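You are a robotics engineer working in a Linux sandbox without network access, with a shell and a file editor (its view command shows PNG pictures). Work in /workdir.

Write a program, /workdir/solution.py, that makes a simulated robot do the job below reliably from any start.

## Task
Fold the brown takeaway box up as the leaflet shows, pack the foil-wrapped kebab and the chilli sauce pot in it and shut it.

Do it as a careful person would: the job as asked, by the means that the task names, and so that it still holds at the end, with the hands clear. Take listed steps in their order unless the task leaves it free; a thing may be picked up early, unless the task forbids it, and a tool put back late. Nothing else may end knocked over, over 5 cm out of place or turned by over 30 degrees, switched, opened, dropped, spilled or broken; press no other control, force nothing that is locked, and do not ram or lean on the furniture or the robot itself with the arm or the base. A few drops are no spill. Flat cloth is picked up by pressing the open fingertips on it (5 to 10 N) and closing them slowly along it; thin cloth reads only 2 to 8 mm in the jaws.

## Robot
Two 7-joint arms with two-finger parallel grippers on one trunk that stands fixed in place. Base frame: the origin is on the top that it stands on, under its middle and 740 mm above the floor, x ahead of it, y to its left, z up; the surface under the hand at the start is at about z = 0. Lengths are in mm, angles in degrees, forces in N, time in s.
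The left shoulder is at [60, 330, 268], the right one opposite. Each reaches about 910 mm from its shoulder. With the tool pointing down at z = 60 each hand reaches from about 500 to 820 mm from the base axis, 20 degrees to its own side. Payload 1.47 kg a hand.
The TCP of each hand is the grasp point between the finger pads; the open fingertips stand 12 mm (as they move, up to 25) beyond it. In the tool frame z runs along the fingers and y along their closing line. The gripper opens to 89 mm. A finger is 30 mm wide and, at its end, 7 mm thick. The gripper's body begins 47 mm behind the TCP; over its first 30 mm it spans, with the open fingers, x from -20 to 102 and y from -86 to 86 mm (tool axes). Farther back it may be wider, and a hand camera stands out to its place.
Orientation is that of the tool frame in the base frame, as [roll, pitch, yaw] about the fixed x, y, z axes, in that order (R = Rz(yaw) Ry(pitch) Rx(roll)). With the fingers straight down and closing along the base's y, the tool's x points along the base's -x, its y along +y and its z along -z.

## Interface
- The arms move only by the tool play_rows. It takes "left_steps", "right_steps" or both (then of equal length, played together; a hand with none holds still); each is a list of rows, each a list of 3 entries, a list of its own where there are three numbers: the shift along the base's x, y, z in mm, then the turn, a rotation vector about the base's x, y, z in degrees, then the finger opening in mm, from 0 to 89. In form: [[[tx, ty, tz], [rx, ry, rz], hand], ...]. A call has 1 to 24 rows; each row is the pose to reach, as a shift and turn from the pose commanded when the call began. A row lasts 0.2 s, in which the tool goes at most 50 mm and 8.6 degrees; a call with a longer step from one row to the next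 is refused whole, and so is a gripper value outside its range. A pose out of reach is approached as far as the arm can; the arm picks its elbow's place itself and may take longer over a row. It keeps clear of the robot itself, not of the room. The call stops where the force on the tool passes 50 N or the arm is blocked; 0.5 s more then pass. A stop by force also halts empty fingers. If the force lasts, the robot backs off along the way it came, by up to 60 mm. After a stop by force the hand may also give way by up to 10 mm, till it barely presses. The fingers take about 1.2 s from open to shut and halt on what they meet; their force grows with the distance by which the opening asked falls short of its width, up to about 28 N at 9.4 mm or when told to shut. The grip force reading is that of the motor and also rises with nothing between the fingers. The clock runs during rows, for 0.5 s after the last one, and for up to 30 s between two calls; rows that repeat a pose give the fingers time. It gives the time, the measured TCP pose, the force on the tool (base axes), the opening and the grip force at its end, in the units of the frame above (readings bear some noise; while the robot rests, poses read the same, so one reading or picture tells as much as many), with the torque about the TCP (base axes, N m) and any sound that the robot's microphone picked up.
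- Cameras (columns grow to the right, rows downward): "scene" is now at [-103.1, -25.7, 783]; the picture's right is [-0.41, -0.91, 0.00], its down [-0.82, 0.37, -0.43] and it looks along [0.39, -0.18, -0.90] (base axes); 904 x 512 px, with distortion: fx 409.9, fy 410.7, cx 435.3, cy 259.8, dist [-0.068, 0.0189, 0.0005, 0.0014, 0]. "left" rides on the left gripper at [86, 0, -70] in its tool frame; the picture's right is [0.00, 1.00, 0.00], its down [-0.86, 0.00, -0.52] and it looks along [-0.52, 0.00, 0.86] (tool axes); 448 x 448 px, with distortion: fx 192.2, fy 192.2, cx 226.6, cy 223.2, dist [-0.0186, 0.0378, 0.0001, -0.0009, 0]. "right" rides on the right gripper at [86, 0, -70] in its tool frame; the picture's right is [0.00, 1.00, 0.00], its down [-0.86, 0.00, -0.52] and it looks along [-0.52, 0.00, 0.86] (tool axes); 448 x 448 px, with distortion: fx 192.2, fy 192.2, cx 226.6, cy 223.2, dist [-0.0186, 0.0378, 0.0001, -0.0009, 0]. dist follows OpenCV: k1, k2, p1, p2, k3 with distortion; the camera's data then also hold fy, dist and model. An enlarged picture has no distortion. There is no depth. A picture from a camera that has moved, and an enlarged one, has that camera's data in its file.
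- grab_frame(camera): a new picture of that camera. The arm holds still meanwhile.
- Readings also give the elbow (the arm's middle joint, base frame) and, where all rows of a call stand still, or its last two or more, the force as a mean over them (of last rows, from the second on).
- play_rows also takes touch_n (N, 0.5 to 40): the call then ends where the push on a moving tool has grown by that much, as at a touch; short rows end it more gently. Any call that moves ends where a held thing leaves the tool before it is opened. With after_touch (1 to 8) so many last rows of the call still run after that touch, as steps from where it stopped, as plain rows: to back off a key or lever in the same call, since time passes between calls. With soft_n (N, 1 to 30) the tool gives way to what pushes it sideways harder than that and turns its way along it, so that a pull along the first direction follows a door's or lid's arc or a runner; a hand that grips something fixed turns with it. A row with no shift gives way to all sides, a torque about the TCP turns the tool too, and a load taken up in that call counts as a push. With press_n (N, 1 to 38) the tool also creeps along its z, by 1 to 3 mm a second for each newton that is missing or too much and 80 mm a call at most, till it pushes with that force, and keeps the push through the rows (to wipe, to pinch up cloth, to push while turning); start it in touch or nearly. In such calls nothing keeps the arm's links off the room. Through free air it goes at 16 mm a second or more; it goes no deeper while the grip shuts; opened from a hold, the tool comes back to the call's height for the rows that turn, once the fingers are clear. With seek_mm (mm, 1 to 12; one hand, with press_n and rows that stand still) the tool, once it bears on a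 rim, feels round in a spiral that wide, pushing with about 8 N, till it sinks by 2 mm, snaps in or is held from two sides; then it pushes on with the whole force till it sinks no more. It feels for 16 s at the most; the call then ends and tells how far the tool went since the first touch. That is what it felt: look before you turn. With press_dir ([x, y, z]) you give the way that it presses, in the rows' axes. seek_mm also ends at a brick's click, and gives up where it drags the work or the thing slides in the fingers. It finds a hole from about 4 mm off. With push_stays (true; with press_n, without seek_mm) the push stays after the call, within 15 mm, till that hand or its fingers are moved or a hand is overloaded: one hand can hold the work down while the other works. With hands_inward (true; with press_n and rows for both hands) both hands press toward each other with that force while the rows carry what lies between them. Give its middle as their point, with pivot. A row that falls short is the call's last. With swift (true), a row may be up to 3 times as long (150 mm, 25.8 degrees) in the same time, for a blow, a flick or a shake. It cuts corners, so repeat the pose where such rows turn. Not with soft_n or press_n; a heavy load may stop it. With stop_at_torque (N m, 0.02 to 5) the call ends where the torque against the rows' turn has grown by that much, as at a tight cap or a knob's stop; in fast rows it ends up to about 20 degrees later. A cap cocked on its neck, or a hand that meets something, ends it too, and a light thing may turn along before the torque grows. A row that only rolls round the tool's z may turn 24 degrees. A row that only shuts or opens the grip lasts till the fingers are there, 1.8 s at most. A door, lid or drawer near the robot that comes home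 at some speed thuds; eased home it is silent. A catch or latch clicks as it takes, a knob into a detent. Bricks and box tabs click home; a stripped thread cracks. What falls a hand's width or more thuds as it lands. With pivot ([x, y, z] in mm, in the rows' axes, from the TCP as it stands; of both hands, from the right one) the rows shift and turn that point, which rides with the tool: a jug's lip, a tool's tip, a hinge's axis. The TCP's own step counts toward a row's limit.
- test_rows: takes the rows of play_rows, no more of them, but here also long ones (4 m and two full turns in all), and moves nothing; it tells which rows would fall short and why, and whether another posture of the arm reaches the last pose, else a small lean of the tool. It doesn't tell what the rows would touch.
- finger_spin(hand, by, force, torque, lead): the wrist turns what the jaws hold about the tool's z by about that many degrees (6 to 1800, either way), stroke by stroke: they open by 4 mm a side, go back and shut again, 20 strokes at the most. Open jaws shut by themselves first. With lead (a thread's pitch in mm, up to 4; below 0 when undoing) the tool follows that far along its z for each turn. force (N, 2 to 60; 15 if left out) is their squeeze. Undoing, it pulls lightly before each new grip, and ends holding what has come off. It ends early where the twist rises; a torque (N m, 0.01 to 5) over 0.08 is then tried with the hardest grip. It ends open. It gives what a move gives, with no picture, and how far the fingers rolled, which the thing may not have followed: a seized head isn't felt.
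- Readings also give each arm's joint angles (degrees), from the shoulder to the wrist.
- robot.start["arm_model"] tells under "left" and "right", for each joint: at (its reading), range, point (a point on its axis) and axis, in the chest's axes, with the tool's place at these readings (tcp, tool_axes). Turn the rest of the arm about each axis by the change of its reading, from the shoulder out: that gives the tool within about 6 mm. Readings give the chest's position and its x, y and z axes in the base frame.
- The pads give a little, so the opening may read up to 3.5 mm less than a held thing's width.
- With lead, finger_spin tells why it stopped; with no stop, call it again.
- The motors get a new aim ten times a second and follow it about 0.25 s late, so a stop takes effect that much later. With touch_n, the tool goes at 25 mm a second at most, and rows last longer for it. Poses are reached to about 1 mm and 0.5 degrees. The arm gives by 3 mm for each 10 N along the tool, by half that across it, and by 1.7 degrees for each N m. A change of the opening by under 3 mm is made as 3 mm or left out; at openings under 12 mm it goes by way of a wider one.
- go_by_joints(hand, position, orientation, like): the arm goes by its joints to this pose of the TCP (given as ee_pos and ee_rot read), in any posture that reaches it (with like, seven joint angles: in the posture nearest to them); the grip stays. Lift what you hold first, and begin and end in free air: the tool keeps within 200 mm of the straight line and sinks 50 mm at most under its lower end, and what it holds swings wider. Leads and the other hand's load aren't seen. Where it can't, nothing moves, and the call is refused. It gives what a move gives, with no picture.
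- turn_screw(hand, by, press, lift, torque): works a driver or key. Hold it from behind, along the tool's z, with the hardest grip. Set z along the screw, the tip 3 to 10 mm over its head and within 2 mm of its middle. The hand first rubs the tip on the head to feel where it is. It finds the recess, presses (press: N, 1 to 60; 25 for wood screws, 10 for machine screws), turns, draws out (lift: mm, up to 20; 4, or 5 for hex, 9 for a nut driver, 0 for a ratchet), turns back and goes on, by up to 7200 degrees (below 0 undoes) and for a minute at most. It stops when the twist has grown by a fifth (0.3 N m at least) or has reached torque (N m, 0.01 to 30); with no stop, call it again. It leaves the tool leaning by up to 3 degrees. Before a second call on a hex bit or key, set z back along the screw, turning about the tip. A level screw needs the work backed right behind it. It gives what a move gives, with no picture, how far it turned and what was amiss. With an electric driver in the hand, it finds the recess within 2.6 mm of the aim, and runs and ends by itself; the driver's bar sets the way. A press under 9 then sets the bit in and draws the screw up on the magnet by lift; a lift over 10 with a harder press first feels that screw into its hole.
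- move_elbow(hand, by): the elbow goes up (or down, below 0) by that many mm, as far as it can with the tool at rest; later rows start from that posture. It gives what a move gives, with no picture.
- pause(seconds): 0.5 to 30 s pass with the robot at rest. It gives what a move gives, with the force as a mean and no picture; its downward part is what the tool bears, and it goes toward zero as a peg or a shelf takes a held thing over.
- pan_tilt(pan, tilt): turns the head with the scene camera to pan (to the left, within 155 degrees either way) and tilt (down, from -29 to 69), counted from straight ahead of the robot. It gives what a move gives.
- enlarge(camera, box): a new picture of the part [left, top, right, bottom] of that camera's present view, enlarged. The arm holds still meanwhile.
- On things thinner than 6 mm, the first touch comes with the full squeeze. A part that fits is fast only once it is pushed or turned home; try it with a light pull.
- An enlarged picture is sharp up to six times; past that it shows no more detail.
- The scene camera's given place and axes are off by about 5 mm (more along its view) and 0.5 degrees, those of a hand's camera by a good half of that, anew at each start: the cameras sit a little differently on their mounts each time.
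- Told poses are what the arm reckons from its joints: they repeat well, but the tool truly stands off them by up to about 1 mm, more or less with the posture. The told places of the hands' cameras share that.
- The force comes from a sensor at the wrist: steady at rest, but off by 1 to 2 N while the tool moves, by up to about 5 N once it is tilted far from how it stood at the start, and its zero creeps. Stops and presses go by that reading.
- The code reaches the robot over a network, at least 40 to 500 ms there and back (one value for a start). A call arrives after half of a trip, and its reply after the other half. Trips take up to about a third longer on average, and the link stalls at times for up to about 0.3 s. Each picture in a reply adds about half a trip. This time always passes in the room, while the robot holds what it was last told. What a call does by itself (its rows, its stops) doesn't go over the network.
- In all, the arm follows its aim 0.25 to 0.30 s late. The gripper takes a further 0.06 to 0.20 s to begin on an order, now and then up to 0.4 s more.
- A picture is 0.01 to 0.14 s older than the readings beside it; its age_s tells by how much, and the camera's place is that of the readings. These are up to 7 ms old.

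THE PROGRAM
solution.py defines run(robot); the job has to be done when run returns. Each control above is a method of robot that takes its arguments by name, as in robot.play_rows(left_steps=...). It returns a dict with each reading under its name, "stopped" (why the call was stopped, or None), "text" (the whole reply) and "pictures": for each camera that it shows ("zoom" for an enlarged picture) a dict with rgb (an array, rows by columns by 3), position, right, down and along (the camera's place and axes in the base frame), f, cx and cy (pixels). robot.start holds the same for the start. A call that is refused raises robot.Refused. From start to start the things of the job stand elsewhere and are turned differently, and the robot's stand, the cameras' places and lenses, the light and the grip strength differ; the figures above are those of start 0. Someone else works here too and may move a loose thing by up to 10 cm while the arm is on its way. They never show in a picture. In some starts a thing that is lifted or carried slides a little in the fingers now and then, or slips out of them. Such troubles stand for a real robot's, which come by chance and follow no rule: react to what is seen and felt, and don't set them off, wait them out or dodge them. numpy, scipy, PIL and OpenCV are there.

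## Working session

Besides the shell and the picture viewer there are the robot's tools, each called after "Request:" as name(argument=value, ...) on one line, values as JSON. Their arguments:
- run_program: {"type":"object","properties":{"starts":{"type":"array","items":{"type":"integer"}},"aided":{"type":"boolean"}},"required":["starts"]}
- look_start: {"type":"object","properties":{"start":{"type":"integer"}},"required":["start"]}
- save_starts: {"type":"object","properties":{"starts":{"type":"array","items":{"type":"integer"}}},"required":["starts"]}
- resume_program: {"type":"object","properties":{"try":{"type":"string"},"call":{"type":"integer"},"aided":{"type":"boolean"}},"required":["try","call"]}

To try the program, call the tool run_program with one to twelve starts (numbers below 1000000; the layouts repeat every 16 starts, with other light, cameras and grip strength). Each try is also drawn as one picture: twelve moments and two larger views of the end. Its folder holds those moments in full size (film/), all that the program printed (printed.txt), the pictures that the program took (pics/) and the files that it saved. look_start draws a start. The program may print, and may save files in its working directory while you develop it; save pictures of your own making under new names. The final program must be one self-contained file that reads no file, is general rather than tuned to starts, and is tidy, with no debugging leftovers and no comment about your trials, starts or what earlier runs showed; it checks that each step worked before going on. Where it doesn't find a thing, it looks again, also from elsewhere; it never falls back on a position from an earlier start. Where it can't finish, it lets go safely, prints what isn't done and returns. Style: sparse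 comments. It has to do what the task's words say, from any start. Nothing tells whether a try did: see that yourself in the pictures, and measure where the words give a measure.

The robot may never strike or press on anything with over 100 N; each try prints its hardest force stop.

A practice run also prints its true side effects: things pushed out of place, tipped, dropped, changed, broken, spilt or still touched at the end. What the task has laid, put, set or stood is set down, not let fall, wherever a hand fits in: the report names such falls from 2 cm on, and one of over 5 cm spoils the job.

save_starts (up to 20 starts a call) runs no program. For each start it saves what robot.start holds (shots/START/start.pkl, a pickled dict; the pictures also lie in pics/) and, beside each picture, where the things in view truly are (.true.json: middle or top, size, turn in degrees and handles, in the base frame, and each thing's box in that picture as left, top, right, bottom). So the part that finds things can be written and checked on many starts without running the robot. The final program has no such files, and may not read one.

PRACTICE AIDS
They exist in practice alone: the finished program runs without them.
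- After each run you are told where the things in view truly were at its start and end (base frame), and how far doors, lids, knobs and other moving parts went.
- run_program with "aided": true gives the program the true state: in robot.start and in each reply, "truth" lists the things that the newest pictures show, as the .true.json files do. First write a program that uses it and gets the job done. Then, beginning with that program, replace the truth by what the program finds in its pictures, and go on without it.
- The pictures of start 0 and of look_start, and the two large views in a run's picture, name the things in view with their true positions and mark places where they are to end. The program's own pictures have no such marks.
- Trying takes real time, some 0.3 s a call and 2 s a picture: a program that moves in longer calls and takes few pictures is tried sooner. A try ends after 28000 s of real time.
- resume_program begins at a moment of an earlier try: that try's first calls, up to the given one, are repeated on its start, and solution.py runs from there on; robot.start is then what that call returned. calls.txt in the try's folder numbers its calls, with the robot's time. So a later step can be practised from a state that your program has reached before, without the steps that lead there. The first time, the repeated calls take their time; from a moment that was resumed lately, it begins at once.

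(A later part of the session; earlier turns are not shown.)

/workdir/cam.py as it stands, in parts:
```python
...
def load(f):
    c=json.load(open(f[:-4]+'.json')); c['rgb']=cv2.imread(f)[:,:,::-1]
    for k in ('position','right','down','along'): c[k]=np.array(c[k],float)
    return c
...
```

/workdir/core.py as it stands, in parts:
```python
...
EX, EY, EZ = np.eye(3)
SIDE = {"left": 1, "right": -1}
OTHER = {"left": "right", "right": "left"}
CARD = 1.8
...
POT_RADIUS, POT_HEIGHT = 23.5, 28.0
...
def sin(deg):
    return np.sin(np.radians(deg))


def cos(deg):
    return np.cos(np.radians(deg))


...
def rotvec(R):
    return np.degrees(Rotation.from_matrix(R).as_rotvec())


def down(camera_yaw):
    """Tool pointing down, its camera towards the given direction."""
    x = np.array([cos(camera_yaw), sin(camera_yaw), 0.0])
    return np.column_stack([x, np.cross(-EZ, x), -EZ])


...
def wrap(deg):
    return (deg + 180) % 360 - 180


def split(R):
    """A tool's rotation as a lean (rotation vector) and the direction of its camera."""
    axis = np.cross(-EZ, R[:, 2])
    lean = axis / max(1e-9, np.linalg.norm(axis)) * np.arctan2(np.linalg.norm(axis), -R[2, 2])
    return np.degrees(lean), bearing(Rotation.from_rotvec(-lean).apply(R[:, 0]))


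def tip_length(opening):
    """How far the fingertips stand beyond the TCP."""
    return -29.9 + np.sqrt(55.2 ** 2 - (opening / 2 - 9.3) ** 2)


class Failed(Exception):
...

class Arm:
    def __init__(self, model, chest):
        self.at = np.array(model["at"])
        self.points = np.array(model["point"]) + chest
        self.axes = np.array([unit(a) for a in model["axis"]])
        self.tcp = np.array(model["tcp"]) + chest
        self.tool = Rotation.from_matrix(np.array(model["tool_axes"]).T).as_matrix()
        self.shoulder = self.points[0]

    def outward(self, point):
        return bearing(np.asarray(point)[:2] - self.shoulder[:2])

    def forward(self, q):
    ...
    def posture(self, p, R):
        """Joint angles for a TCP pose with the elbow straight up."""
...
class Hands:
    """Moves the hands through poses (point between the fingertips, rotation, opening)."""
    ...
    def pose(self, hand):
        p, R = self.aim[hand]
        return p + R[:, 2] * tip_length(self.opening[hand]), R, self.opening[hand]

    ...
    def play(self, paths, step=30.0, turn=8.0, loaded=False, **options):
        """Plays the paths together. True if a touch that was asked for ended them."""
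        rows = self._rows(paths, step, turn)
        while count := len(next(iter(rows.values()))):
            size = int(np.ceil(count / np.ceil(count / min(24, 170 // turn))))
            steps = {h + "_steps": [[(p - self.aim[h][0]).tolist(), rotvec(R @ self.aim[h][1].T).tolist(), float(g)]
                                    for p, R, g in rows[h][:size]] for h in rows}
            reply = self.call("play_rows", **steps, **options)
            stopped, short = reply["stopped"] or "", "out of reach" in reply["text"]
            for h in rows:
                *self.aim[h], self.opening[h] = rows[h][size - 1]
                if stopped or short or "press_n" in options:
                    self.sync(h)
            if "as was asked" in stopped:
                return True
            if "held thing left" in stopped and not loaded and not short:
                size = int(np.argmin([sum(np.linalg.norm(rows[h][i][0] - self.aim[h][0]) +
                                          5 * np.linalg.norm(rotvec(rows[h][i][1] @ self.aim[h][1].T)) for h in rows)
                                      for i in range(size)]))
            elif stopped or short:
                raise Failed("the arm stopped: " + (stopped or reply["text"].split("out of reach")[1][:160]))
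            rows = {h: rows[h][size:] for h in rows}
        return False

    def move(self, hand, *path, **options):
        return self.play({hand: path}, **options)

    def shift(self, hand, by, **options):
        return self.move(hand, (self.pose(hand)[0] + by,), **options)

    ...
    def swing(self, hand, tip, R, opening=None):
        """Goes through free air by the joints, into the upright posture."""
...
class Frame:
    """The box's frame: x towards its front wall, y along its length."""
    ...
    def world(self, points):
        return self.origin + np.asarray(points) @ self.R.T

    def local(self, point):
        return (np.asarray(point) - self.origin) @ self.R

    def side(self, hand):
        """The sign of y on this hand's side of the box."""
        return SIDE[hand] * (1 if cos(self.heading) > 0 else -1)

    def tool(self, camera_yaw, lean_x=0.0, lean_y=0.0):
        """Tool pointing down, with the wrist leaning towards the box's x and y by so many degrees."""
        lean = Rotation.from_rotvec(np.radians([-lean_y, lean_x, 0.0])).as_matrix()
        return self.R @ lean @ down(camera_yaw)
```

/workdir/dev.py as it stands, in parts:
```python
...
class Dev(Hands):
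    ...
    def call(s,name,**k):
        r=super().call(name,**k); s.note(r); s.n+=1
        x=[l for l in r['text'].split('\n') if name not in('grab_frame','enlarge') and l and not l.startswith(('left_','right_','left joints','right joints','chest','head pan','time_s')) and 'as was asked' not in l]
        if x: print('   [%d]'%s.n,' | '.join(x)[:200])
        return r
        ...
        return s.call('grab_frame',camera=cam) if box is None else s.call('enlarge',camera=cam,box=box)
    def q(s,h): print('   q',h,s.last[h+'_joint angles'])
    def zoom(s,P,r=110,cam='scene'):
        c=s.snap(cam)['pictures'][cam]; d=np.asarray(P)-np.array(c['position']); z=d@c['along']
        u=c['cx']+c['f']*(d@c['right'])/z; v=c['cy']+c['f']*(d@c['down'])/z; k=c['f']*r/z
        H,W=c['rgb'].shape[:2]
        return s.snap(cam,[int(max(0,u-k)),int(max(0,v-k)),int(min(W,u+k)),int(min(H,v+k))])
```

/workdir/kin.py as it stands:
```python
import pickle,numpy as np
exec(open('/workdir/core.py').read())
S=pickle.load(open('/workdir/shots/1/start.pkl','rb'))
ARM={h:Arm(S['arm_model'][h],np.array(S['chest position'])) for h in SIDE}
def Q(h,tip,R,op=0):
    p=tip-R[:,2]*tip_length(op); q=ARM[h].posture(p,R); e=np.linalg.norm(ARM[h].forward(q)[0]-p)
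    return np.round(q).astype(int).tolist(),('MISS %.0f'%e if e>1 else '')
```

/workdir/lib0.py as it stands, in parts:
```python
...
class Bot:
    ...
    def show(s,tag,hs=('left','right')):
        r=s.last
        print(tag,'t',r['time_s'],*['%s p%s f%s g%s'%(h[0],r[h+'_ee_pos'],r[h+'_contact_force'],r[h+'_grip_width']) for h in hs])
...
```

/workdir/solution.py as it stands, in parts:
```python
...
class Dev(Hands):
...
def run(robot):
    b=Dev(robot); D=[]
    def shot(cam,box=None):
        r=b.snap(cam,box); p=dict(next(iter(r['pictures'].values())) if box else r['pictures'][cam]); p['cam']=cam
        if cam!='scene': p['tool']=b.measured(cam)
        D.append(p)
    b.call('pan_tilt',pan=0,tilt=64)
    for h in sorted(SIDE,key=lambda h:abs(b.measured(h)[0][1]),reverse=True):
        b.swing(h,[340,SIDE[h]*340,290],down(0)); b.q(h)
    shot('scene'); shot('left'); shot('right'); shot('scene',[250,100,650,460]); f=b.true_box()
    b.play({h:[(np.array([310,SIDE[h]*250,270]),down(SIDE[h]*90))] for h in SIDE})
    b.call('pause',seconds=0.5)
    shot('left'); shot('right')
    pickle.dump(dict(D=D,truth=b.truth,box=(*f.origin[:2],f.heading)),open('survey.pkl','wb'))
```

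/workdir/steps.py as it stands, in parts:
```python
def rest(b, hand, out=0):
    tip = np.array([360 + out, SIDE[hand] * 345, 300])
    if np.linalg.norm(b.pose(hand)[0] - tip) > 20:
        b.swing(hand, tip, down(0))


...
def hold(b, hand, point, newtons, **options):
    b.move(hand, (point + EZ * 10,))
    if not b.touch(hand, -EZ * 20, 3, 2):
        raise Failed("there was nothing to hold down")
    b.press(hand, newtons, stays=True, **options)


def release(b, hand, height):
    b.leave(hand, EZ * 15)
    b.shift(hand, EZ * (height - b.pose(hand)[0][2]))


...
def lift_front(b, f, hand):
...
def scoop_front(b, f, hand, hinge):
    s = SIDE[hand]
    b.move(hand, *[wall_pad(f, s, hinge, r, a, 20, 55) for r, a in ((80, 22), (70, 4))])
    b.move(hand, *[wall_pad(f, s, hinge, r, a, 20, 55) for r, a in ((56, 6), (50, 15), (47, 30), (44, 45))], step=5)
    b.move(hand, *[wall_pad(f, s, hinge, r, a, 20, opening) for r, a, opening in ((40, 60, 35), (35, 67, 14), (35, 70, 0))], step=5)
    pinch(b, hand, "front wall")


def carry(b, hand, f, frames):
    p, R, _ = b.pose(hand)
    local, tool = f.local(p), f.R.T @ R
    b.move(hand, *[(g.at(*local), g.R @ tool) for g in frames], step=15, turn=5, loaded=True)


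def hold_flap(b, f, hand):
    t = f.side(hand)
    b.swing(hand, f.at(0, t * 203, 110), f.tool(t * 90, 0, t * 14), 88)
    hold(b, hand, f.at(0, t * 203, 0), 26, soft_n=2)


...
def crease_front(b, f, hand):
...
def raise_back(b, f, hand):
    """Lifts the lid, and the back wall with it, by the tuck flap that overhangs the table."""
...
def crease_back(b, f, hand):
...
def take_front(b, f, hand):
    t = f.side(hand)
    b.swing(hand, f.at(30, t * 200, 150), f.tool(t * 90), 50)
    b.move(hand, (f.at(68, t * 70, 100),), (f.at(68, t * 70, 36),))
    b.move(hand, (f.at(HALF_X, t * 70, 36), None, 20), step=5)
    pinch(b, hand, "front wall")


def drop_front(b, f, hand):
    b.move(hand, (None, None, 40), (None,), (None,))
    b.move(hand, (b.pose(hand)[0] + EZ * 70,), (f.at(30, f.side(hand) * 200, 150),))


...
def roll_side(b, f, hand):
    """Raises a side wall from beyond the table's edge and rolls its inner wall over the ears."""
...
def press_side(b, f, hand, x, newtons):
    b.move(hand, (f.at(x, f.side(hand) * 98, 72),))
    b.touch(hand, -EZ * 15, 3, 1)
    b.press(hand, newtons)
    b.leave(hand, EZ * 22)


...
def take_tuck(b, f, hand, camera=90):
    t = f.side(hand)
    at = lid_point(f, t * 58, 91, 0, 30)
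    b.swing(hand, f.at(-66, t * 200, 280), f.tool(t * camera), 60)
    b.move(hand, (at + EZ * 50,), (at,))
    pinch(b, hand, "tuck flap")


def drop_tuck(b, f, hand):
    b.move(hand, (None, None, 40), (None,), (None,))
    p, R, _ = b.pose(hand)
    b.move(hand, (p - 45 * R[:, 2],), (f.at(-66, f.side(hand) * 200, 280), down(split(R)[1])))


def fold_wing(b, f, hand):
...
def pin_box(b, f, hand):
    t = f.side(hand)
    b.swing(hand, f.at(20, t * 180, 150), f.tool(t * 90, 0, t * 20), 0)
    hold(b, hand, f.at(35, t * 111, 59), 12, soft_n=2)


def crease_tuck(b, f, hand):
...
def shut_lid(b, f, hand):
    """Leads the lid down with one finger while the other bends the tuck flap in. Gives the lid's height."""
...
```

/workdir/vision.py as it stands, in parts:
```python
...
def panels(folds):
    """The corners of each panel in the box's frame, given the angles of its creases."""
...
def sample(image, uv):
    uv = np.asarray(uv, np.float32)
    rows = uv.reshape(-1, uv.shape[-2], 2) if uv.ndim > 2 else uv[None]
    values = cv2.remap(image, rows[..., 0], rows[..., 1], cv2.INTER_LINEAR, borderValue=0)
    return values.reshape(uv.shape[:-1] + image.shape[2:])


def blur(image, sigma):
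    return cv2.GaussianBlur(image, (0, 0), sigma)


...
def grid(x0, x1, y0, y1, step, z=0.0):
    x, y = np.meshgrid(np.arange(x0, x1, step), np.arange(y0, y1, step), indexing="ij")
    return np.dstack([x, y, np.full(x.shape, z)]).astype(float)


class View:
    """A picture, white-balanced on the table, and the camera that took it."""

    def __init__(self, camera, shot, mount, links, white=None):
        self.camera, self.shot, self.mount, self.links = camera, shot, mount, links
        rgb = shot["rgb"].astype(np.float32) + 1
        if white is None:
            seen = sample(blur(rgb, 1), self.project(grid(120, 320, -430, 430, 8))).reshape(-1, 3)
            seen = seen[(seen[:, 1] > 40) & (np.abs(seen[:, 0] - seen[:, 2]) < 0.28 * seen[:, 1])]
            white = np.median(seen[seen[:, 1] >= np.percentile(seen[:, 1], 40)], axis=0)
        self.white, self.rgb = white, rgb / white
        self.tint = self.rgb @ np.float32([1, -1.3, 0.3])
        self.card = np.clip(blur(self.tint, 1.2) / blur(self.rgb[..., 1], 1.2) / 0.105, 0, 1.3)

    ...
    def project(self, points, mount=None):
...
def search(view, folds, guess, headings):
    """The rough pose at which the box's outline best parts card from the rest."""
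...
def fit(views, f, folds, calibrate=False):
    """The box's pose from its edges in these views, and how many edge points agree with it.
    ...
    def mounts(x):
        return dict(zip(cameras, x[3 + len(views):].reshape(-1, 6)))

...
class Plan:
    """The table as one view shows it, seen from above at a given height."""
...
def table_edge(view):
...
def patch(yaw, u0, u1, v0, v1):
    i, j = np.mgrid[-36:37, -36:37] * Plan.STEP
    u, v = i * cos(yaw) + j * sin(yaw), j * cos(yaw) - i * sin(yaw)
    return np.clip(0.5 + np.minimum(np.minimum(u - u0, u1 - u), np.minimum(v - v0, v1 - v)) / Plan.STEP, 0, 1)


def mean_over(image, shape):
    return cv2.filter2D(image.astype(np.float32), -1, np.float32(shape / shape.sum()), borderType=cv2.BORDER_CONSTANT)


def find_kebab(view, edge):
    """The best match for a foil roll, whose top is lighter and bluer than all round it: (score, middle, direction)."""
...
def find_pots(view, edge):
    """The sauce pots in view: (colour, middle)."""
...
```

```bash
cd /workdir && python3 - <<'EOF'
s=open('vision.py').read()
old=s[s.index('    def __init__(self, camera, shot, mount, links, white=None):'):s.index('        self.tint = self.rgb')]
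new='''    def __init__(self, camera, shot, mount, links, cast=None):
        self.camera, self.shot, self.mount, self.links = camera, shot, mount, links
        rgb = shot["rgb"].astype(np.float32) + 1
        if cast is None:
            seen = sample(blur(rgb, 1), self.project(grid(120, 320, -430, 430, 8))).reshape(-1, 3)
            seen = seen[(seen[:, 1] > 40) & (np.abs(seen[:, 0] - seen[:, 2]) < 0.28 * seen[:, 1])]
            white = np.median(seen[seen[:, 1] >= np.percentile(seen[:, 1], 40)], axis=0)
        else:
            seen = blur(rgb, 1)[::3, ::3].reshape(-1, 3) / cast
            off = np.ptp(seen, axis=1) / seen[:, 1] + (seen[:, 1] < 70)
            white = cast * np.percentile(seen[off <= max(0.06, np.percentile(off, 3)), 1], 65)
        self.cast, self.rgb = white / white[1], np.float32(rgb / white)
'''
s=s.replace(old,new)
open('vision.py','w').write(s)
EOF
cat > job.py <<'EOF'


class Eyes:
    def __init__(self, b):
        self.b, self.casts, self.head = b, {}, None
        self.mounts = {camera: np.zeros(6) for camera in ("scene", *SIDE)}

    def view(self, camera, shot):
        links = [ball for hand in SIDE for ball in self.b.arms[hand].links(self.b.last[hand + "_joint angles"])]
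        view = View(camera, shot, self.mounts[camera], links, self.casts.get(camera))
        self.casts.setdefault(camera, view.cast)
        return view

    def look(self, camera):
        view = self.view(camera, self.b.call("grab_frame", camera=camera)["pictures"][camera])
        if camera == "scene":
            self.head = view
        return view

    def zoom(self, points):
        """The head camera's enlarged view of these points."""
        uv, size = self.head.project(points), np.array(self.head.card.shape[::-1])
        box = np.r_[np.clip(uv.min(0) - 20, 0, size - 60), np.clip(uv.max(0) + 20, 60, size)]
        return self.view("scene", self.b.call("enlarge", camera="scene", box=box.astype(int).tolist())["pictures"]["zoom"])


def blank_distances():
    mask = np.ones((500, 500), np.uint8)
    for corners in panels({}).values():
        cv2.fillPoly(mask, [np.round(corners[:, :2] / 2 + 250).astype(np.int32)], 0)
    return 2 * cv2.distanceTransform(mask, cv2.DIST_L2, 5)


BLANK = blank_distances()
ROBOT = [(np.array([0, 0, z]), 50) for z in (0, 50, 100)] + [(np.array([30, 0, 165]), 45)] + \
        [(np.array([43 - 0.22 * z, 0, z]), 38) for z in range(200, 760, 40)] + \
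        [(np.array([60, y, z]), 63 if z < 200 else 80) for y in (-330, 330) for z in range(0, 300, 45)]


def gaps(frames, points):
    """The distance of these points from the flat blank, for each of its poses."""
    cells = [np.clip(f.local(points)[..., 1::-1] / 2 + 250, 0, 499) for f in frames]
    return np.array([sample(BLANK, c.reshape(-1, 2)).reshape(c.shape[:-1]) for c in cells])


def glide(*stops):
    """Poses of the box from stop to stop, each (x, y, heading)."""
    frames = []
    for a, b in zip(np.array(stops), np.array(stops[1:])):
        n = int(np.max(np.abs(b - a) / [20, 20, 5])) + 1
        frames += [Frame(*(a + (b - a) * k / n)) for k in range(1, n + 1)]
    return frames


def trouble(arm, pose, obstacles):
    """Zero for a pose that the arm takes with ease and clear of everything, else more the worse it is."""
    tip, R, opening = pose
    length, half = tip_length(opening), opening / 2
    p = tip - R[:, 2] * length
    q = arm.posture(p, R)
    tcp, _, joints, _ = arm.forward(q)
    hand = [((0, s * y, z), r) for s in (-1, 1) for y, z, r in
            ((half + 1, length - 8, 14), (half + 2, length - 30, 15), (32 + 0.77 * half, -45, 22))]
    hand += [((0, 0, -80), 48), ((0, 0, -135), 50), ((45, 0, -65), 28), ((80, 0, -65), 28)]
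    balls = [(p + R @ at, r) for at, r in hand] + [(joints[3] + (joints[5] - joints[3]) * k, 55) for k in (0.5, 0.75, 1)]
    (a, ra), (b, rb) = (map(np.array, zip(*group)) for group in (balls + [(joints[6], 55)], obstacles))
    gap = (np.linalg.norm(a[:, None] - b, axis=2) - ra[:, None] - rb).min()
    elbow_out = abs(joints[2][1]) - abs(arm.shoulder[1]) if q[1] < 0 else 0
    over = [3 * (q[3] - 175), 45 - q[3], abs(q[6]) - 160, 18 - q[5], (elbow_out - 55) / 3,
            5 * (np.linalg.norm(tcp - p) - 1), 2 * (10 - gap)]
    return np.clip(over, 0, None).sum()


class Load:
    """How a loose thing is gripped: the fingertips' height, their openings and its place across the box."""

    def __init__(self, name, z, wide, narrow, loose, x):
        self.name, self.z, self.wide, self.narrow, self.loose, self.x = name, z, wide, narrow, loose, x
        self.at, self.yaw = None, 0

    def grips(self):
        """The directions of the camera and the leans towards it that will do."""
        if self.name == "kebab":
            return [(self.yaw + turn, lean) for turn in (0, 180) for lean in (0, 10, -10, 20, -20)]
        return [(yaw, lean) for yaw in range(0, 360, 15) for lean in (10, 15, 20)]

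    def points(self):
        return np.array([self.at + [cos(self.yaw) * u, sin(self.yaw) * u, 0] for u in range(-52, 53, 26)]
                        if self.name == "kebab" else [self.at])


def leaning(yaw, lean):
    return Frame(0, 0, yaw).tool(0, lean)


def skirt(start, end):
    """The corner by which a level move keeps away from the robot's feet."""
    inner, outer = sorted((start, end), key=lambda p: p[0])
    return np.array([outer[0], inner[1] + 0.3 * (outer[1] - inner[1]), start[2]])


class Job:
    def __init__(self, robot):
        self.b = Hands(robot)
        self.eyes = Eyes(self.b)
        self.box, self.folds, self.holder = Frame(220, 0, 0), {}, None
        self.kebab, self.pot = Load("kebab", 12, 70, 37, 48, 17), Load("chilli sauce pot", 15, 64, 43.5, 60, -33)
        self.others, self.packed = {}, []

    def stages(self):
        return [("finding the things", self.survey), ("clearing the kebab out of the way", self.make_room),
                ("raising the front wall", self.raise_front), ("turning the blank round", self.turn_blank),
                ("raising the back wall", self.crease_walls), ("folding the ears in", self.fold_ears),
                ("locking the side walls", self.roll_sides), ("packing the kebab", lambda: self.pack(self.kebab)),
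                ("packing the chilli sauce", lambda: self.pack(self.pot)), ("folding the lid's wings", self.fold_wings),
                ("shutting the lid", self.shut)]

    def survey(self):
        b, eyes = self.b, self.eyes
        b.call("pan_tilt", pan=0, tilt=64)
        for _ in range(3):
            for hand in sorted(SIDE, key=lambda h: -abs(b.pose(h)[0][1])):
                rest(b, hand)
            head = eyes.look("scene")
            first, _ = fit([head], search(head, {}, self.box, range(-180, 180, 4)), {})
            views = [eyes.zoom(first.world(np.vstack(list(panels({}).values())))), *map(eyes.look, SIDE)]
            b.play({hand: [(np.array([310, y * 250, 270]), down(y * 90))] for hand, y in SIDE.items()})
            b.call("pause", seconds=0.5)
            views += map(eyes.look, SIDE)
            b.play({hand: [(np.array([360, y * 345, 300]), down(0))] for hand, y in SIDE.items()})
            last, count = fit([eyes.look("scene")], first, {})
            if count > 100 and np.linalg.norm(last.origin - first.origin) < 3:
                break
        else:
            raise Failed("the flat box was not found")
        self.box, _ = fit(views, first, {}, calibrate=True)
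        self.edge = table_edge(eyes.head)
        if self.edge is None or abs(self.box.heading) > 70:
            raise Failed("the box cannot be worked on where it lies")
        self.plans = [Plan(view, 0, self.edge) for view in [eyes.head] + views]
        self.find([eyes.head] + views, [self.kebab, self.pot])

    def spot(self, views, loads):
        """Notes where these views show the loose things. Gives the loads that they don't show."""
        pots = {}
        for view in views:
            for colour, at in find_pots(view, self.edge):
                pots.setdefault(colour, []).append(at)
        pots = {colour: np.median(seen, axis=0) for colour, seen in pots.items()}
        self.others.update({colour: at for colour, at in pots.items() if colour != "red"})
        missing = list(loads)
        if self.pot in loads and "red" in pots:
            self.pot.at = pots["red"]
            missing.remove(self.pot)
        if self.kebab in loads:
            score, at, yaw = max((find_kebab(view, self.edge) for view in views), key=lambda found: found[0])
            if score > 0.21:
                self.kebab.at, self.kebab.yaw = at, yaw
                missing.remove(self.kebab)
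        return missing

    def find(self, views, loads):
        b, eyes = self.b, self.eyes
        loads = self.spot(views, loads)
        for hand, y in SIDE.items():
            for tip, yaw in (((430, 150, 320), 0), ((380, 330, 290), -50)):
                if loads:
                    b.swing(hand, np.multiply(tip, [1, y, 1]), down(yaw * y))
                    b.call("pause", seconds=0.5)
                    loads = self.spot([eyes.look(hand), eyes.look("scene")], loads)
            rest(b, hand)
        if loads:
            raise Failed(f"the {loads[0].name} was not found")

    def pots(self):
        return np.array([self.pot.at, *self.others.values()])

    def crowding(self, frames):
        """How much the flat blank in these poses comes too near the pots."""
        return np.clip(POT_RADIUS + 16 - gaps(frames, self.pots()), 0, None).max(1).sum()

    def plan(self):
        """Chooses the way of the half turn and the places at which the box is worked on."""
        start, x = (*self.box.origin[:2], self.box.heading), min(295, self.edge - 40)
        options = []
        for near, s in SIDE.items():
            for y in range(-150, 151, 10):
                for early in (0, 30, 60):
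                    frames = glide(start, (x - 35, y, start[2] - s * early), (x - 35, y, -s * 135), (x, y, -s * 180))
                    cost = 10 * self.crowding(frames) + abs(y - s * 20) + early / 30 + 100 * (s * start[1] < 0)
                    options.append((cost, near, frames))
        _, self.near, self.turn = min(options, key=lambda option: option[0])
        self.far = OTHER[self.near]
        self.sites = {hand: min((Frame(self.edge - 40, y, 180 - s * 15) for y in range(-150, 151, 5)), key=lambda f:
                                10 * self.crowding(glide((*f.origin[:2], 165), (*f.origin[:2], 195))) + abs(f.origin[1] + s * 30))
                      for hand, s in SIDE.items()}
        self.home = Frame(min(300, self.edge - 70), self.turn[-1].origin[1] / 3, 180)

    def swept(self):
        return self.turn + list(self.sites.values())

    def obstacles(self, load):
        balls = ROBOT + [(at + EZ * 12, 25) for at in self.others.values()]
        balls += [(at + EZ * 12, 24) for other in (self.kebab, self.pot) if other is not load for at in other.points()]
        for corners in panels(self.folds).values():
            balls += [(at, 3) for a, b in zip(corners, np.roll(corners, 1, 0))
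                      for at in self.box.world(np.linspace(a, b, int(np.linalg.norm(b - a) / 15) + 1)) if at[2] > 20]
        return balls

    def best_grip(self, load, onward=None, hands=SIDE):
        """The least troublesome hand, camera direction and lean, with the poses onward from there."""
        obstacles, options = self.obstacles(load), []
        for hand in hands:
            arm = self.b.arms[hand]
            for yaw, lean in load.grips():
                cost = abs(lean) / 5 + abs(wrap(yaw - arm.outward(load.at))) / 60 + 2 * (SIDE[hand] * load.at[1] < 0)
                cost += sum(trouble(arm, (load.at + EZ * z, leaning(yaw, lean), load.wide), obstacles) for z in (load.z, 100))
                for way in onward(hand, yaw, lean) if onward else [[]]:
                    extra = sum(trouble(arm, (tip, R, load.narrow), obstacles) for tip, R in way[:-1]) if cost < 100 else 0
                    options.append((cost + extra, hand, yaw, lean, way))
        return min(options, key=lambda option: option[0])

    def pick(self, load, onward):
        """Picks a thing up. Gives the hand and the poses by which it goes on."""
        b, hovering = self.b, None
        for _ in range(7):
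            _, hand, yaw, lean, way = self.best_grip(load, onward, [hovering] if hovering else SIDE)
            at, R = load.at, leaning(yaw, lean)
            if not hovering:
                rest(b, OTHER[hand], 170 * (SIDE[hand] * at[1] < 0))
                rest(b, hand)
                if self.folds and SIDE[hand] * at[1] < 200:
                    b.swing(hand, np.r_[at[:2] + [60, 0], 300], R)
                b.swing(hand, at + EZ * 100, R, load.wide)
            else:
                b.move(hand, (at + EZ * 100, R, load.wide))
            b.call("pause", seconds=0.5)
            lost = self.spot([self.eyes.look(hand)], [load])
            if not lost and np.linalg.norm(load.at - at) < 20:
                _, _, yaw, lean, way = self.best_grip(load, onward, [hand])
                if np.linalg.norm(rotvec(leaning(yaw, lean) @ R.T)) > 25:
                    hovering = hand
                    continue
                if self.close_on(hand, load, leaning(yaw, lean)):
                    return hand, way
                lost = True
            hovering = None if lost or self.best_grip(load, onward, [hand])[0] > 15 else hand
            if not hovering:
                self.retire(hand)
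            if lost:
                rest(b, OTHER[hand])
                self.find(list(map(self.eyes.look, ("scene", *SIDE))), [load])
        raise Failed(f"the {load.name} could not be picked up")

    def close_on(self, hand, load, R):
        b, at = self.b, load.at + EZ * load.z
        b.move(hand, (load.at + EZ * 60, R), (load.at + EZ * 42,))
        if not b.move(hand, (at,), step=4, touch_n=4):
            b.move(hand, (at, None, load.narrow + 7), (at, None, load.narrow), *[(None,)] * 3, step=5)
            if b.grips(hand):
                return True
            b.move(hand, (None, None, load.wide), (None,), (None,))
        b.move(hand, (load.at + EZ * 100,))
        return False

    def retire(self, hand):
        """Back to rest, over the upright lid if that is in the way."""
        tip = self.b.pose(hand)[0]
        if SIDE[hand] * tip[1] < 200:
            self.b.move(hand, (np.r_[max(tip[0], 220), tip[1], 300],))
        rest(self.b, hand)

    def bring(self, load, onward):
        """Carries a thing and sets it down. False if it was lost on the way."""
        b = self.b
        hand, way = self.pick(load, onward)
        end = way[-1][0]
        try:
            b.shift(hand, EZ * (way[0][0][2] - load.z), step=15, loaded=True)
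            b.move(hand, *way[:-1], step=20, turn=6, loaded=True)
            b.move(hand, (end + EZ * 14, way[-1][1]), step=15, loaded=True)
            kept = b.grips(hand)
        except Slipped:
            kept = False
        if kept:
            b.touch(hand, -EZ * 15, 2.5, 1)
            b.move(hand, (None, None, load.loose), (None,), (None,))
            load.at, load.yaw = end * [1, 1, 0], split(way[-1][1])[1]
        b.shift(hand, EZ * max(0, 100 - b.pose(hand)[0][2]))
        return hand, kept

    def make_room(self):
        kebab = self.kebab
        for _ in range(4):
            self.plan()
            if gaps(self.swept(), kebab.points()).min() > 34:
                return
            spot, axis = self.parking()

            def onward(hand, yaw, lean):
                start, end = kebab.at + EZ * 52, spot + EZ * 52
                return [[(skirt(start, end), leaning(yaw, lean)), (end, R), (spot + EZ * 14, R), (spot + EZ * kebab.z, R)]
                        for R in (leaning(axis, lean), leaning(axis + 180, lean))]

            hand, kept = self.bring(kebab, onward)
            self.retire(hand)
            rest(self.b, OTHER[hand])
            if not kept:
                self.find(list(map(self.eyes.look, ("scene", *SIDE))), [kebab])
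        raise Failed("the kebab is still in the way")

    def parking(self):
        """The nearest bare place, with the kebab's direction there, that the blank never sweeps and a hand can reach."""
        kebab, points = self.kebab, self.plans[0].points
        table = np.max([plan.pale | plan.card for plan in self.plans], axis=0)
        free = table & (gaps(self.swept()[::2], points).min(0) > 20)
        free &= np.linalg.norm(points[:, :, None] - self.pots(), axis=3).min(2) > 60
        options = []
        for yaw in range(0, 180, 30):
            fits = mean_over(free, patch(yaw, -76, 76, -26, 26)) > 0.985
            options += [(np.linalg.norm(at - kebab.at) + abs(wrap(2 * (yaw - kebab.yaw))) / 20, at, yaw)
                        for at in points[::4, ::4][fits[::4, ::4]]]
        for _, at, yaw in sorted(options, key=lambda option: option[0]):
            arm = self.b.arms["left" if at[1] > 0 else "right"]
            if np.linalg.norm(at[:2] - arm.shoulder[:2]) > 235 and at[0] > 200 and min(
                    trouble(arm, (at + EZ * kebab.z, down(camera), kebab.wide), ROBOT) for camera in (yaw, yaw + 180)) < 2:
                return at, yaw
        raise Failed("there is no room on the table")

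    def locate(self, *hands):
        eyes = self.eyes
        parts = panels(self.folds)
        views = [eyes.zoom(self.box.world(np.vstack(list(parts.values())))), *map(eyes.look, hands)]
        self.box, count = fit(views, self.box, self.folds)

    def raise_front(self):
        b, near, far = self.b, self.near, self.far
        self.locate(*SIDE)
        f, s = self.box, SIDE[near]
        b.swing(far, f.at(-28, 0, 160), f.tool(180 - s, -3), 85)
        b.swing(near, f.at(139, s * 35, 160), f.tool(s * 90, -1), 0)
        hold(b, far, f.at(-28, 0, 0), 18)
        self.locate(near)
        scoop_front(b, self.box, near, lift_front(b, self.box, near))
        self.holder, self.folds["front"] = near, 70
        release(b, far, 220)
        rest(b, far)

    def turn_blank(self):
        b = self.b
        self.locate(self.far)
        carry(b, self.near, self.box, self.turn)
        self.box = self.turn[-1]
        self.locate(self.far)

    def crease_walls(self):
        b, near, far = self.b, self.near, self.far
        hold_flap(b, self.box, far)
        crease_front(b, self.box, near)
        self.holder, self.folds["front"] = None, 85
        raise_back(b, self.box, near)
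        crease_back(b, self.box, near)
        self.folds["back"] = 82
        rest(b, near)
        self.locate(near)
        take_front(b, self.box, near)
        self.holder, self.folds["front"] = near, 90
        release(b, far, 130)
        rest(b, far)

    def place(self, hand, site):
        """Takes the box to a site by its front wall, and keeps hold of it."""
        b, other = self.b, OTHER[hand]
        if self.holder != hand:
            take_front(b, self.box, hand)
            if self.holder:
                drop_front(b, self.box, other)
            self.holder = hand
        rest(b, other)
        carry(b, hand, self.box, [site])
        self.box = site
        self.locate(other)

    def fold_ears(self):
        for hand in (self.far, self.near):
            self.place(OTHER[hand], self.sites[hand])
            fold_ears(self.b, self.box, hand)
            self.folds["ears", self.box.side(hand)] = 90
            rest(self.b, hand)
            self.locate(hand)

    def roll_sides(self):
        b = self.b
        for hand in (self.near, self.far):
            if self.holder == hand:
                self.place(OTHER[hand], self.sites[hand])
            b.clicks = 0
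            if not roll_side(b, self.box, hand):
                raise Failed("the inner wall did not roll over")
            press_side(b, self.box, hand, 10, 10)
            print("clicks", b.clicks)
            self.folds["side", self.box.side(hand)] = self.folds["back"] = 90
            b.move(hand, (self.box.at(20, self.box.side(hand) * 200, 150),))
            rest(b, hand)
            self.locate(hand)
        self.place(self.holder, self.home)
        drop_front(b, self.box, self.holder)
        rest(b, self.holder)
        self.holder = None

    def pack(self, load):
        b = self.b
        self.locate(*SIDE)
        f = self.box

        def onward(hand, yaw, lean):
            t, y = f.side(hand), f.local(load.at)[1]
            start, low = load.at + EZ * (load.z + 40), load.z + 40
            last = 0 if load is self.pot else -t * 90
            R, middle = (leaning(f.heading + camera, lean) for camera in (last, last * 2 / 3 - t * 30))
            if t * y > 150:
                gate, turned = f.at(-10, t * 265, low), leaning(f.heading - t * 80, lean)
                way = [(skirt(start, gate), leaning(yaw, lean)), (gate, turned), (f.at(0, t * 225, 100), turned), (f.at(30, t * 130, 100), middle)]
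            else:
                way = [(f.at(130, np.sign(y) * 140, z), R) for z in (low, 100)]
            return [way + [(f.at(load.x, 0, 97), R), (f.at(load.x, 0, load.z + CARD), R)]]

        hand, kept = self.bring(load, onward)
        t = f.side(hand)
        b.move(hand, (f.at(25, t * 100, 105),), (f.at(25, t * 230, 150), down(f.heading - t * 90)), step=20)
        for hand in SIDE:
            rest(b, hand)

    def fold_wings(self):
        b, near, far = self.b, self.near, self.far
        self.locate(*SIDE)
        take_tuck(b, self.box, near)
        fold_wing(b, self.box, far)
        self.folds["wing", self.box.side(far)] = 93
        rest(b, far)
        self.locate(far)
        take_tuck(b, self.box, far)
        drop_tuck(b, self.box, near)
        fold_wing(b, self.box, near)
        self.folds["wing", self.box.side(near)] = 93
        rest(b, near)
        drop_tuck(b, self.box, far)
        rest(b, far)

    def shut(self):
        b, near, far = self.b, self.near, self.far
        self.locate(*SIDE)
        pin_box(b, self.box, near)
        self.locate(far)
        take_tuck(b, self.box, far, -90)
        crease_tuck(b, self.box, far)
        drop_tuck(b, self.box, far)
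        self.folds.update(lid=-8, tuck=52)
        rest(b, far)
        self.locate(far)
        print("height", shut_lid(b, self.box, far))
        self.folds.update(lid=90, tuck=90)
        release(b, near, 150)
        for hand in SIDE:
            rest(b, hand)
        self.locate(*SIDE)
EOF
python3 - <<'EOF'
s=open('/workdir/core.py').read()
s=s.replace('''class Arm:''','''class Slipped(Failed):
    pass


class Arm:''')
s=s.replace('''            if "held thing left" in stopped and not loaded and not short:
''','''            if "held thing left" in stopped and loaded:
                raise Slipped("it slipped from the fingers")
            if "held thing left" in stopped and not short:
''')
open('/workdir/core.py','w').write(s)
EOF
cat > dry.py <<'EOF'
# dry run of the whole job, without physics: python3 dry.py LAYOUT [verbose]
import sys,pickle
exec(open('/workdir/kin.py').read())
for n in ('vision','steps','job'): exec(open(f'/workdir/{n}.py').read())
LAY={0:((226,-112,22),(216,-458,-158),(33,112)),8:((217,-112,-32),(285,-443,137),(171,158)),9:((265,-114,-20),(183,-478,14),(158,138)),12:((203,-92,-28),(189,-533,73),(164,214)),
1:((207,136,1),(280,-190,116),(213,473)),2:((210,133,20),(185,-164,165),(166,462)),3:((223,172,13),(234,-106,-3),(191,482)),4:((233,170,-25),(200,-164,83),(187,456)),5:((240,123,-9),(324,-135,-71),(198,460)),
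6:((246,185,7),(240,-250,29),(159,508)),7:((222,207,9),(171,-240,-18),(156,563)),10:((217,190,-19),(193,-187,-135),(194,546)),11:((236,120,-4),(113,-177,54),(221,621)),14:((227,124,-27),(92,-166,-64),(281,561)),
13:((159,113,-9),(184,-204,149),(178,561)),15:((184,177,8),(247,-222,56),(235,566))}
class Dry(Hands):
    def __init__(s):
        class R: start=S
        super().__init__(R); s.last=dict(S); s.log={}; s.qs={}
        for h in SIDE: s.last[h+'_contact_force']=[0,0,0]
    def measured(s,h): return s.aim[h] if hasattr(s,'aim') else super().measured(h)
    def width(s,h): return s.opening[h]+5
    def force(s,h): s.k=getattr(s,'k',0)+1; return np.array([9.,0,0])*(s.k%2==0)
    def touch(s,h,by,*a,**k): s.shift(h,np.asarray(by)*.55); return True
    def note(s,h,q):
        import inspect
        st=[f.function for f in inspect.stack(0)]; name=next(n for n in st[2:] if n not in('call','play','move','shift','touch','press','leave','swing','grip','hold','pinch','<lambda>'))
        tcp,R,J,_=ARM[h].forward(q); s.qs[h]=(tcp,R,J)
        balls=lambda tcp,R,J:[(tcp+R@a,r) for a,r in (((0,0,0),20),((0,40,-45),25),((0,-40,-45),25),((0,0,-80),45),((0,0,-135),48),((80,0,-65),28))]+[(J[3]+(J[5]-J[3])*k,52) for k in(.4,.7,1)]+[(J[6],52)]
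        B=balls(tcp,R,J); gap=lambda O:min(np.linalg.norm(a-b)-r-t for a,r in B for b,t in O)
        v=[q[3],-q[3],abs(q[6]),-q[5],abs(J[2][1])-330 if q[1]<0 else 0,-gap(ROBOT),-gap(balls(*s.qs[OTHER[h]])) if OTHER[h] in s.qs else -99,max(abs(b[1])+r for b,r in B)]
        key=(s.stage,name,h[0]); s.log[key]=np.maximum(s.log.get(key,v),v)
    def call(s,name,**k):
        if name=='go_by_joints':
            h=k['hand']; q0=ARM[h].posture(*s.aim[h]); q1=np.array(k['like'])
            for a in np.linspace(0,1,9)[1:]: s.note(h,q0+(q1-q0)*a)
            s.aim[h]=(np.array(k['position']),Rotation.from_euler('xyz',k['orientation'],degrees=True).as_matrix())
        if name=='play_rows':
            for h in SIDE:
                rows=k.get(h+'_steps',[])
                for i,(t,r,g) in enumerate(rows):
                    assert np.linalg.norm(np.array(t)-(rows[i-1][0] if i else 0))<=50
                    if i%2==0 or i==len(rows)-1: s.note(h,ARM[h].posture(s.aim[h][0]+t,Rotation.from_rotvec(np.radians(r)).as_matrix()@s.aim[h][1]))
        return dict(stopped=None,text='')
class DJ(Job):
    def __init__(s,n):
        class R: start=S
        super().__init__(R); s.b=Dry(); box,k,c=LAY[n]; s.box=Frame(*box); s.kebab.at=np.array([*k[:2],0.]); s.kebab.yaw=k[2]; s.pot.at=np.array([*c,0.])
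        A=n in(0,8,9,12); o=50*(n in(13,15)); s.edge=385-o
        s.others={x:np.array([x-o,190 if A else 490-o,0.]) for x in (285,85)}
        class P: pass
        p=P(); p.points=grid(-40,s.edge-4,-740,740,2.5); y=p.points[...,1]; p.pale=p.card=(y>(-750 if A else -450-o))&(y<(450 if A else 750-o)); s.plans=[p]
        class E:
            def look(s,c): return None
        s.eyes=E()
        for h in SIDE: s.b.aim[h]=(np.array([360,SIDE[h]*345,312.]),down(0))
    def locate(s,*a,**k): pass
    def angle(s,*a,**k): return 90
    def spot(s,v,l): return []
    def pick(s,load,onward):
        g=s.best_grip(load,onward); print('  ',load.name[:5],'cost %.0f'%g[0],g[1:4],'to',np.round(g[4][-1][0]).tolist(),round(split(g[4][-1][1])[1])); return super().pick(load,onward)
if __name__=='__main__':
  for n in map(int,sys.argv[1].split(',')):
    j=DJ(n); print('LAYOUT',n)
    for i,(name,fn) in enumerate(j.stages()[1:],1):
        j.b.stage=i; fn()
        if i==1: print('  ',j.near,'turn',j.turn[-1].origin[:2],'gap %.0f'%(gaps(j.swept(),j.pots()).min()-23.5),{h:f.origin[:2].tolist() for h,f in j.sites.items()},j.home.origin[:2].round())
    for key,v in j.b.log.items():
        w=[f'{n} {abs(x) if n in("J4min",) else (-x if n in("J6","robot","arms") else x):.0f}' for n,x,l in zip(('J4','J4min','J7','J6','elbow','robot','arms','y'),v,(176,-40,165,-12,70,-5,-5,465 if n in(0,8,9,12) and key[2]=='l' else 720)) if x>l]
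        if w: print('     ',*key,'|',', '.join(w))
EOF
time python3 dry.py 1,0,13 2>&1 | grep -v -e clicks -e height
```

```text
LAYOUT 1
Traceback (most recent call last):
  File "/workdir/dry.py", line 59, in <module>
    j.b.stage=i; fn()
                 ~~^^
  File "<string>", line 298, in make_room
  File "<string>", line 316, in parking
  File "<string>", line 43, in gaps
  File "<string>", line 62, in sample
cv2.error: OpenCV(4.12.0) /io/opencv/modules/imgproc/src/imgwarp.cpp:1713: error: (-215:Assertion failed) dst.cols < SHRT_MAX && dst.rows < SHRT_MAX && src.cols < SHRT_MAX && src.rows < SHRT_MAX in function 'remap'

real	0m1.142s
user	0m0.908s
sys	0m0.190s
```

```bash
cd /workdir && python3 - <<'EOF'
s=open('job.py').read()
s=s.replace('''    cells = [np.clip(f.local(points)[..., 1::-1] / 2 + 250, 0, 499) for f in frames]
    return np.array([sample(BLANK, c.reshape(-1, 2)).reshape(c.shape[:-1]) for c in cells])
''','''    return np.array([sample(BLANK, np.clip(f.local(points)[..., :2] / 2 + 250, 0, 499)) for f in frames])
''')
open('job.py','w').write(s)
EOF
time python3 dry.py 1,0,13 2>&1 | grep -v -e clicks -e height
```

```text
LAYOUT 1
   kebab cost 2 ('left', 296, 0) to [310.0, -320.0, 12.0] 150
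   left turn [295.  20.] gap 109 {'left': [345.0, -30.0], 'right': [345.0, 30.0]} [300.   7.]
   kebab cost 3 ('left', np.float64(330.0), 0) to [283.0, 7.0, 14.0] -90
   chill cost 32 ('left', 45, 20) to [333.0, 7.0, 17.0] 180
      1 retire l | J4min 28
      4 crease_front l | robot -2
      4 take_front l | elbow 127
      4 release r | elbow 72
      5 fold_ears r | elbow 72
      5 drop_front l | elbow 114
      5 rest l | elbow 91
      5 fold_ears l | elbow 72
      6 rest l | elbow 90
      6 drop_front r | elbow 114
      6 rest r | elbow 91
      6 drop_front l | elbow 118
      7 pick l | J4min 28
      7 pack l | elbow 102
      7 rest l | elbow 73
      8 bring l | elbow 117
      8 pack l | elbow 141
      8 rest l | elbow 73
      9 fold_wing r | J7 168, elbow 109
      9 fold_wing l | elbow 111
      10 pin_box l | elbow 96
      10 crease_tuck r | elbow 124
      10 drop_tuck r | elbow 172
      10 rest r | elbow 73
      10 release l | elbow 117
      10 rest l | elbow 101
LAYOUT 0
   right turn [295. -80.] gap 16 {'left': [345.0, -75.0], 'right': [345.0, -75.0]} [300. -27.]
   kebab cost 15 ('right', 22, 20) to [283.0, -27.0, 14.0] 90
   chill cost 7 ('right', 30, 20) to [333.0, -27.0, 17.0] 180
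      2 release l | arms -13
      2 rest l | arms -26
      4 hold_flap l | J6 12, elbow 79
      4 crease_front r | elbow 126, robot 1
      4 raise_back r | elbow 95
      4 take_front r | elbow 135
      4 release l | elbow 86
      4 rest l | elbow 77
      5 carry r | elbow 76
      5 drop_front r | elbow 111
      5 fold_ears r | elbow 74
      6 rest r | elbow 82
      6 take_front r | elbow 76
      6 drop_front l | elbow 109
      6 rest l | elbow 99
      6 drop_front r | elbow 123
      7 bring r | elbow 79
      7 pack r | elbow 101
      8 pack r | elbow 146
      9 fold_wing l | J7 171, elbow 104
      9 rest l | elbow 78
      9 fold_wing r | elbow 112
      10 pin_box r | elbow 90
      10 crease_tuck l | elbow 107
      10 drop_tuck l | elbow 155
      10 release r | elbow 109
      10 rest r | elbow 93
LAYOUT 13
   kebab cost 7 ('left', 329, -20) to [300.0, -390.0, 12.0] -90
   left turn [295.  20.] gap 89 {'left': [295.0, -30.0], 'right': [295.0, 30.0]} [265.   7.]
   kebab cost 9 ('left', np.float64(89.99999999999999), 20) to [248.0, 7.0, 14.0] -90
   chill cost 57 ('left', 60, 20) to [298.0, 7.0, 17.0] 180
      2 raise_front l | elbow 91
      2 catch_edge l | elbow 83
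      2 rest r | arms -13
      4 crease_front l | robot -2
      4 take_front l | elbow 127
      4 release r | elbow 72
      5 fold_ears r | J6 10, elbow 111
      5 take_front r | elbow 86
      5 drop_front l | elbow 163
      5 rest l | elbow 131
      5 fold_ears l | J6 10, elbow 111
      6 roll_side l | J6 11, elbow 84
      6 roll_sides l | elbow 70
      6 rest l | elbow 117
      6 take_front l | elbow 86
      6 drop_front r | elbow 163
      6 rest r | elbow 131
      6 roll_side r | J6 11, elbow 84
      6 roll_sides r | elbow 70
      6 drop_front l | elbow 150
      7 pick l | J4min 38
      7 pack l | elbow 136
      7 rest l | elbow 96
      8 bring l | J4 177, elbow 146, robot 0
      8 pack l | elbow 178
      8 rest l | elbow 96
      9 take_tuck l | elbow 80
      9 fold_wing r | J7 175, elbow 141
      9 rest r | elbow 87
      9 take_tuck r | elbow 80
      9 drop_tuck l | elbow 81
      9 fold_wing l | J7 173, elbow 144
      9 rest l | elbow 76
      9 drop_tuck r | elbow 81
      10 pin_box l | J4 179, elbow 131, robot -10
      10 take_tuck r | elbow 80
      10 crease_tuck r | elbow 141
      10 drop_tuck r | elbow 190
      10 rest r | elbow 88
      10 shut_lid r | elbow 85
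      10 release l | J4 179, elbow 151, robot -10
      10 rest l | elbow 129
real	0m28.905s
user	0m28.602s
sys	0m0.172s
```

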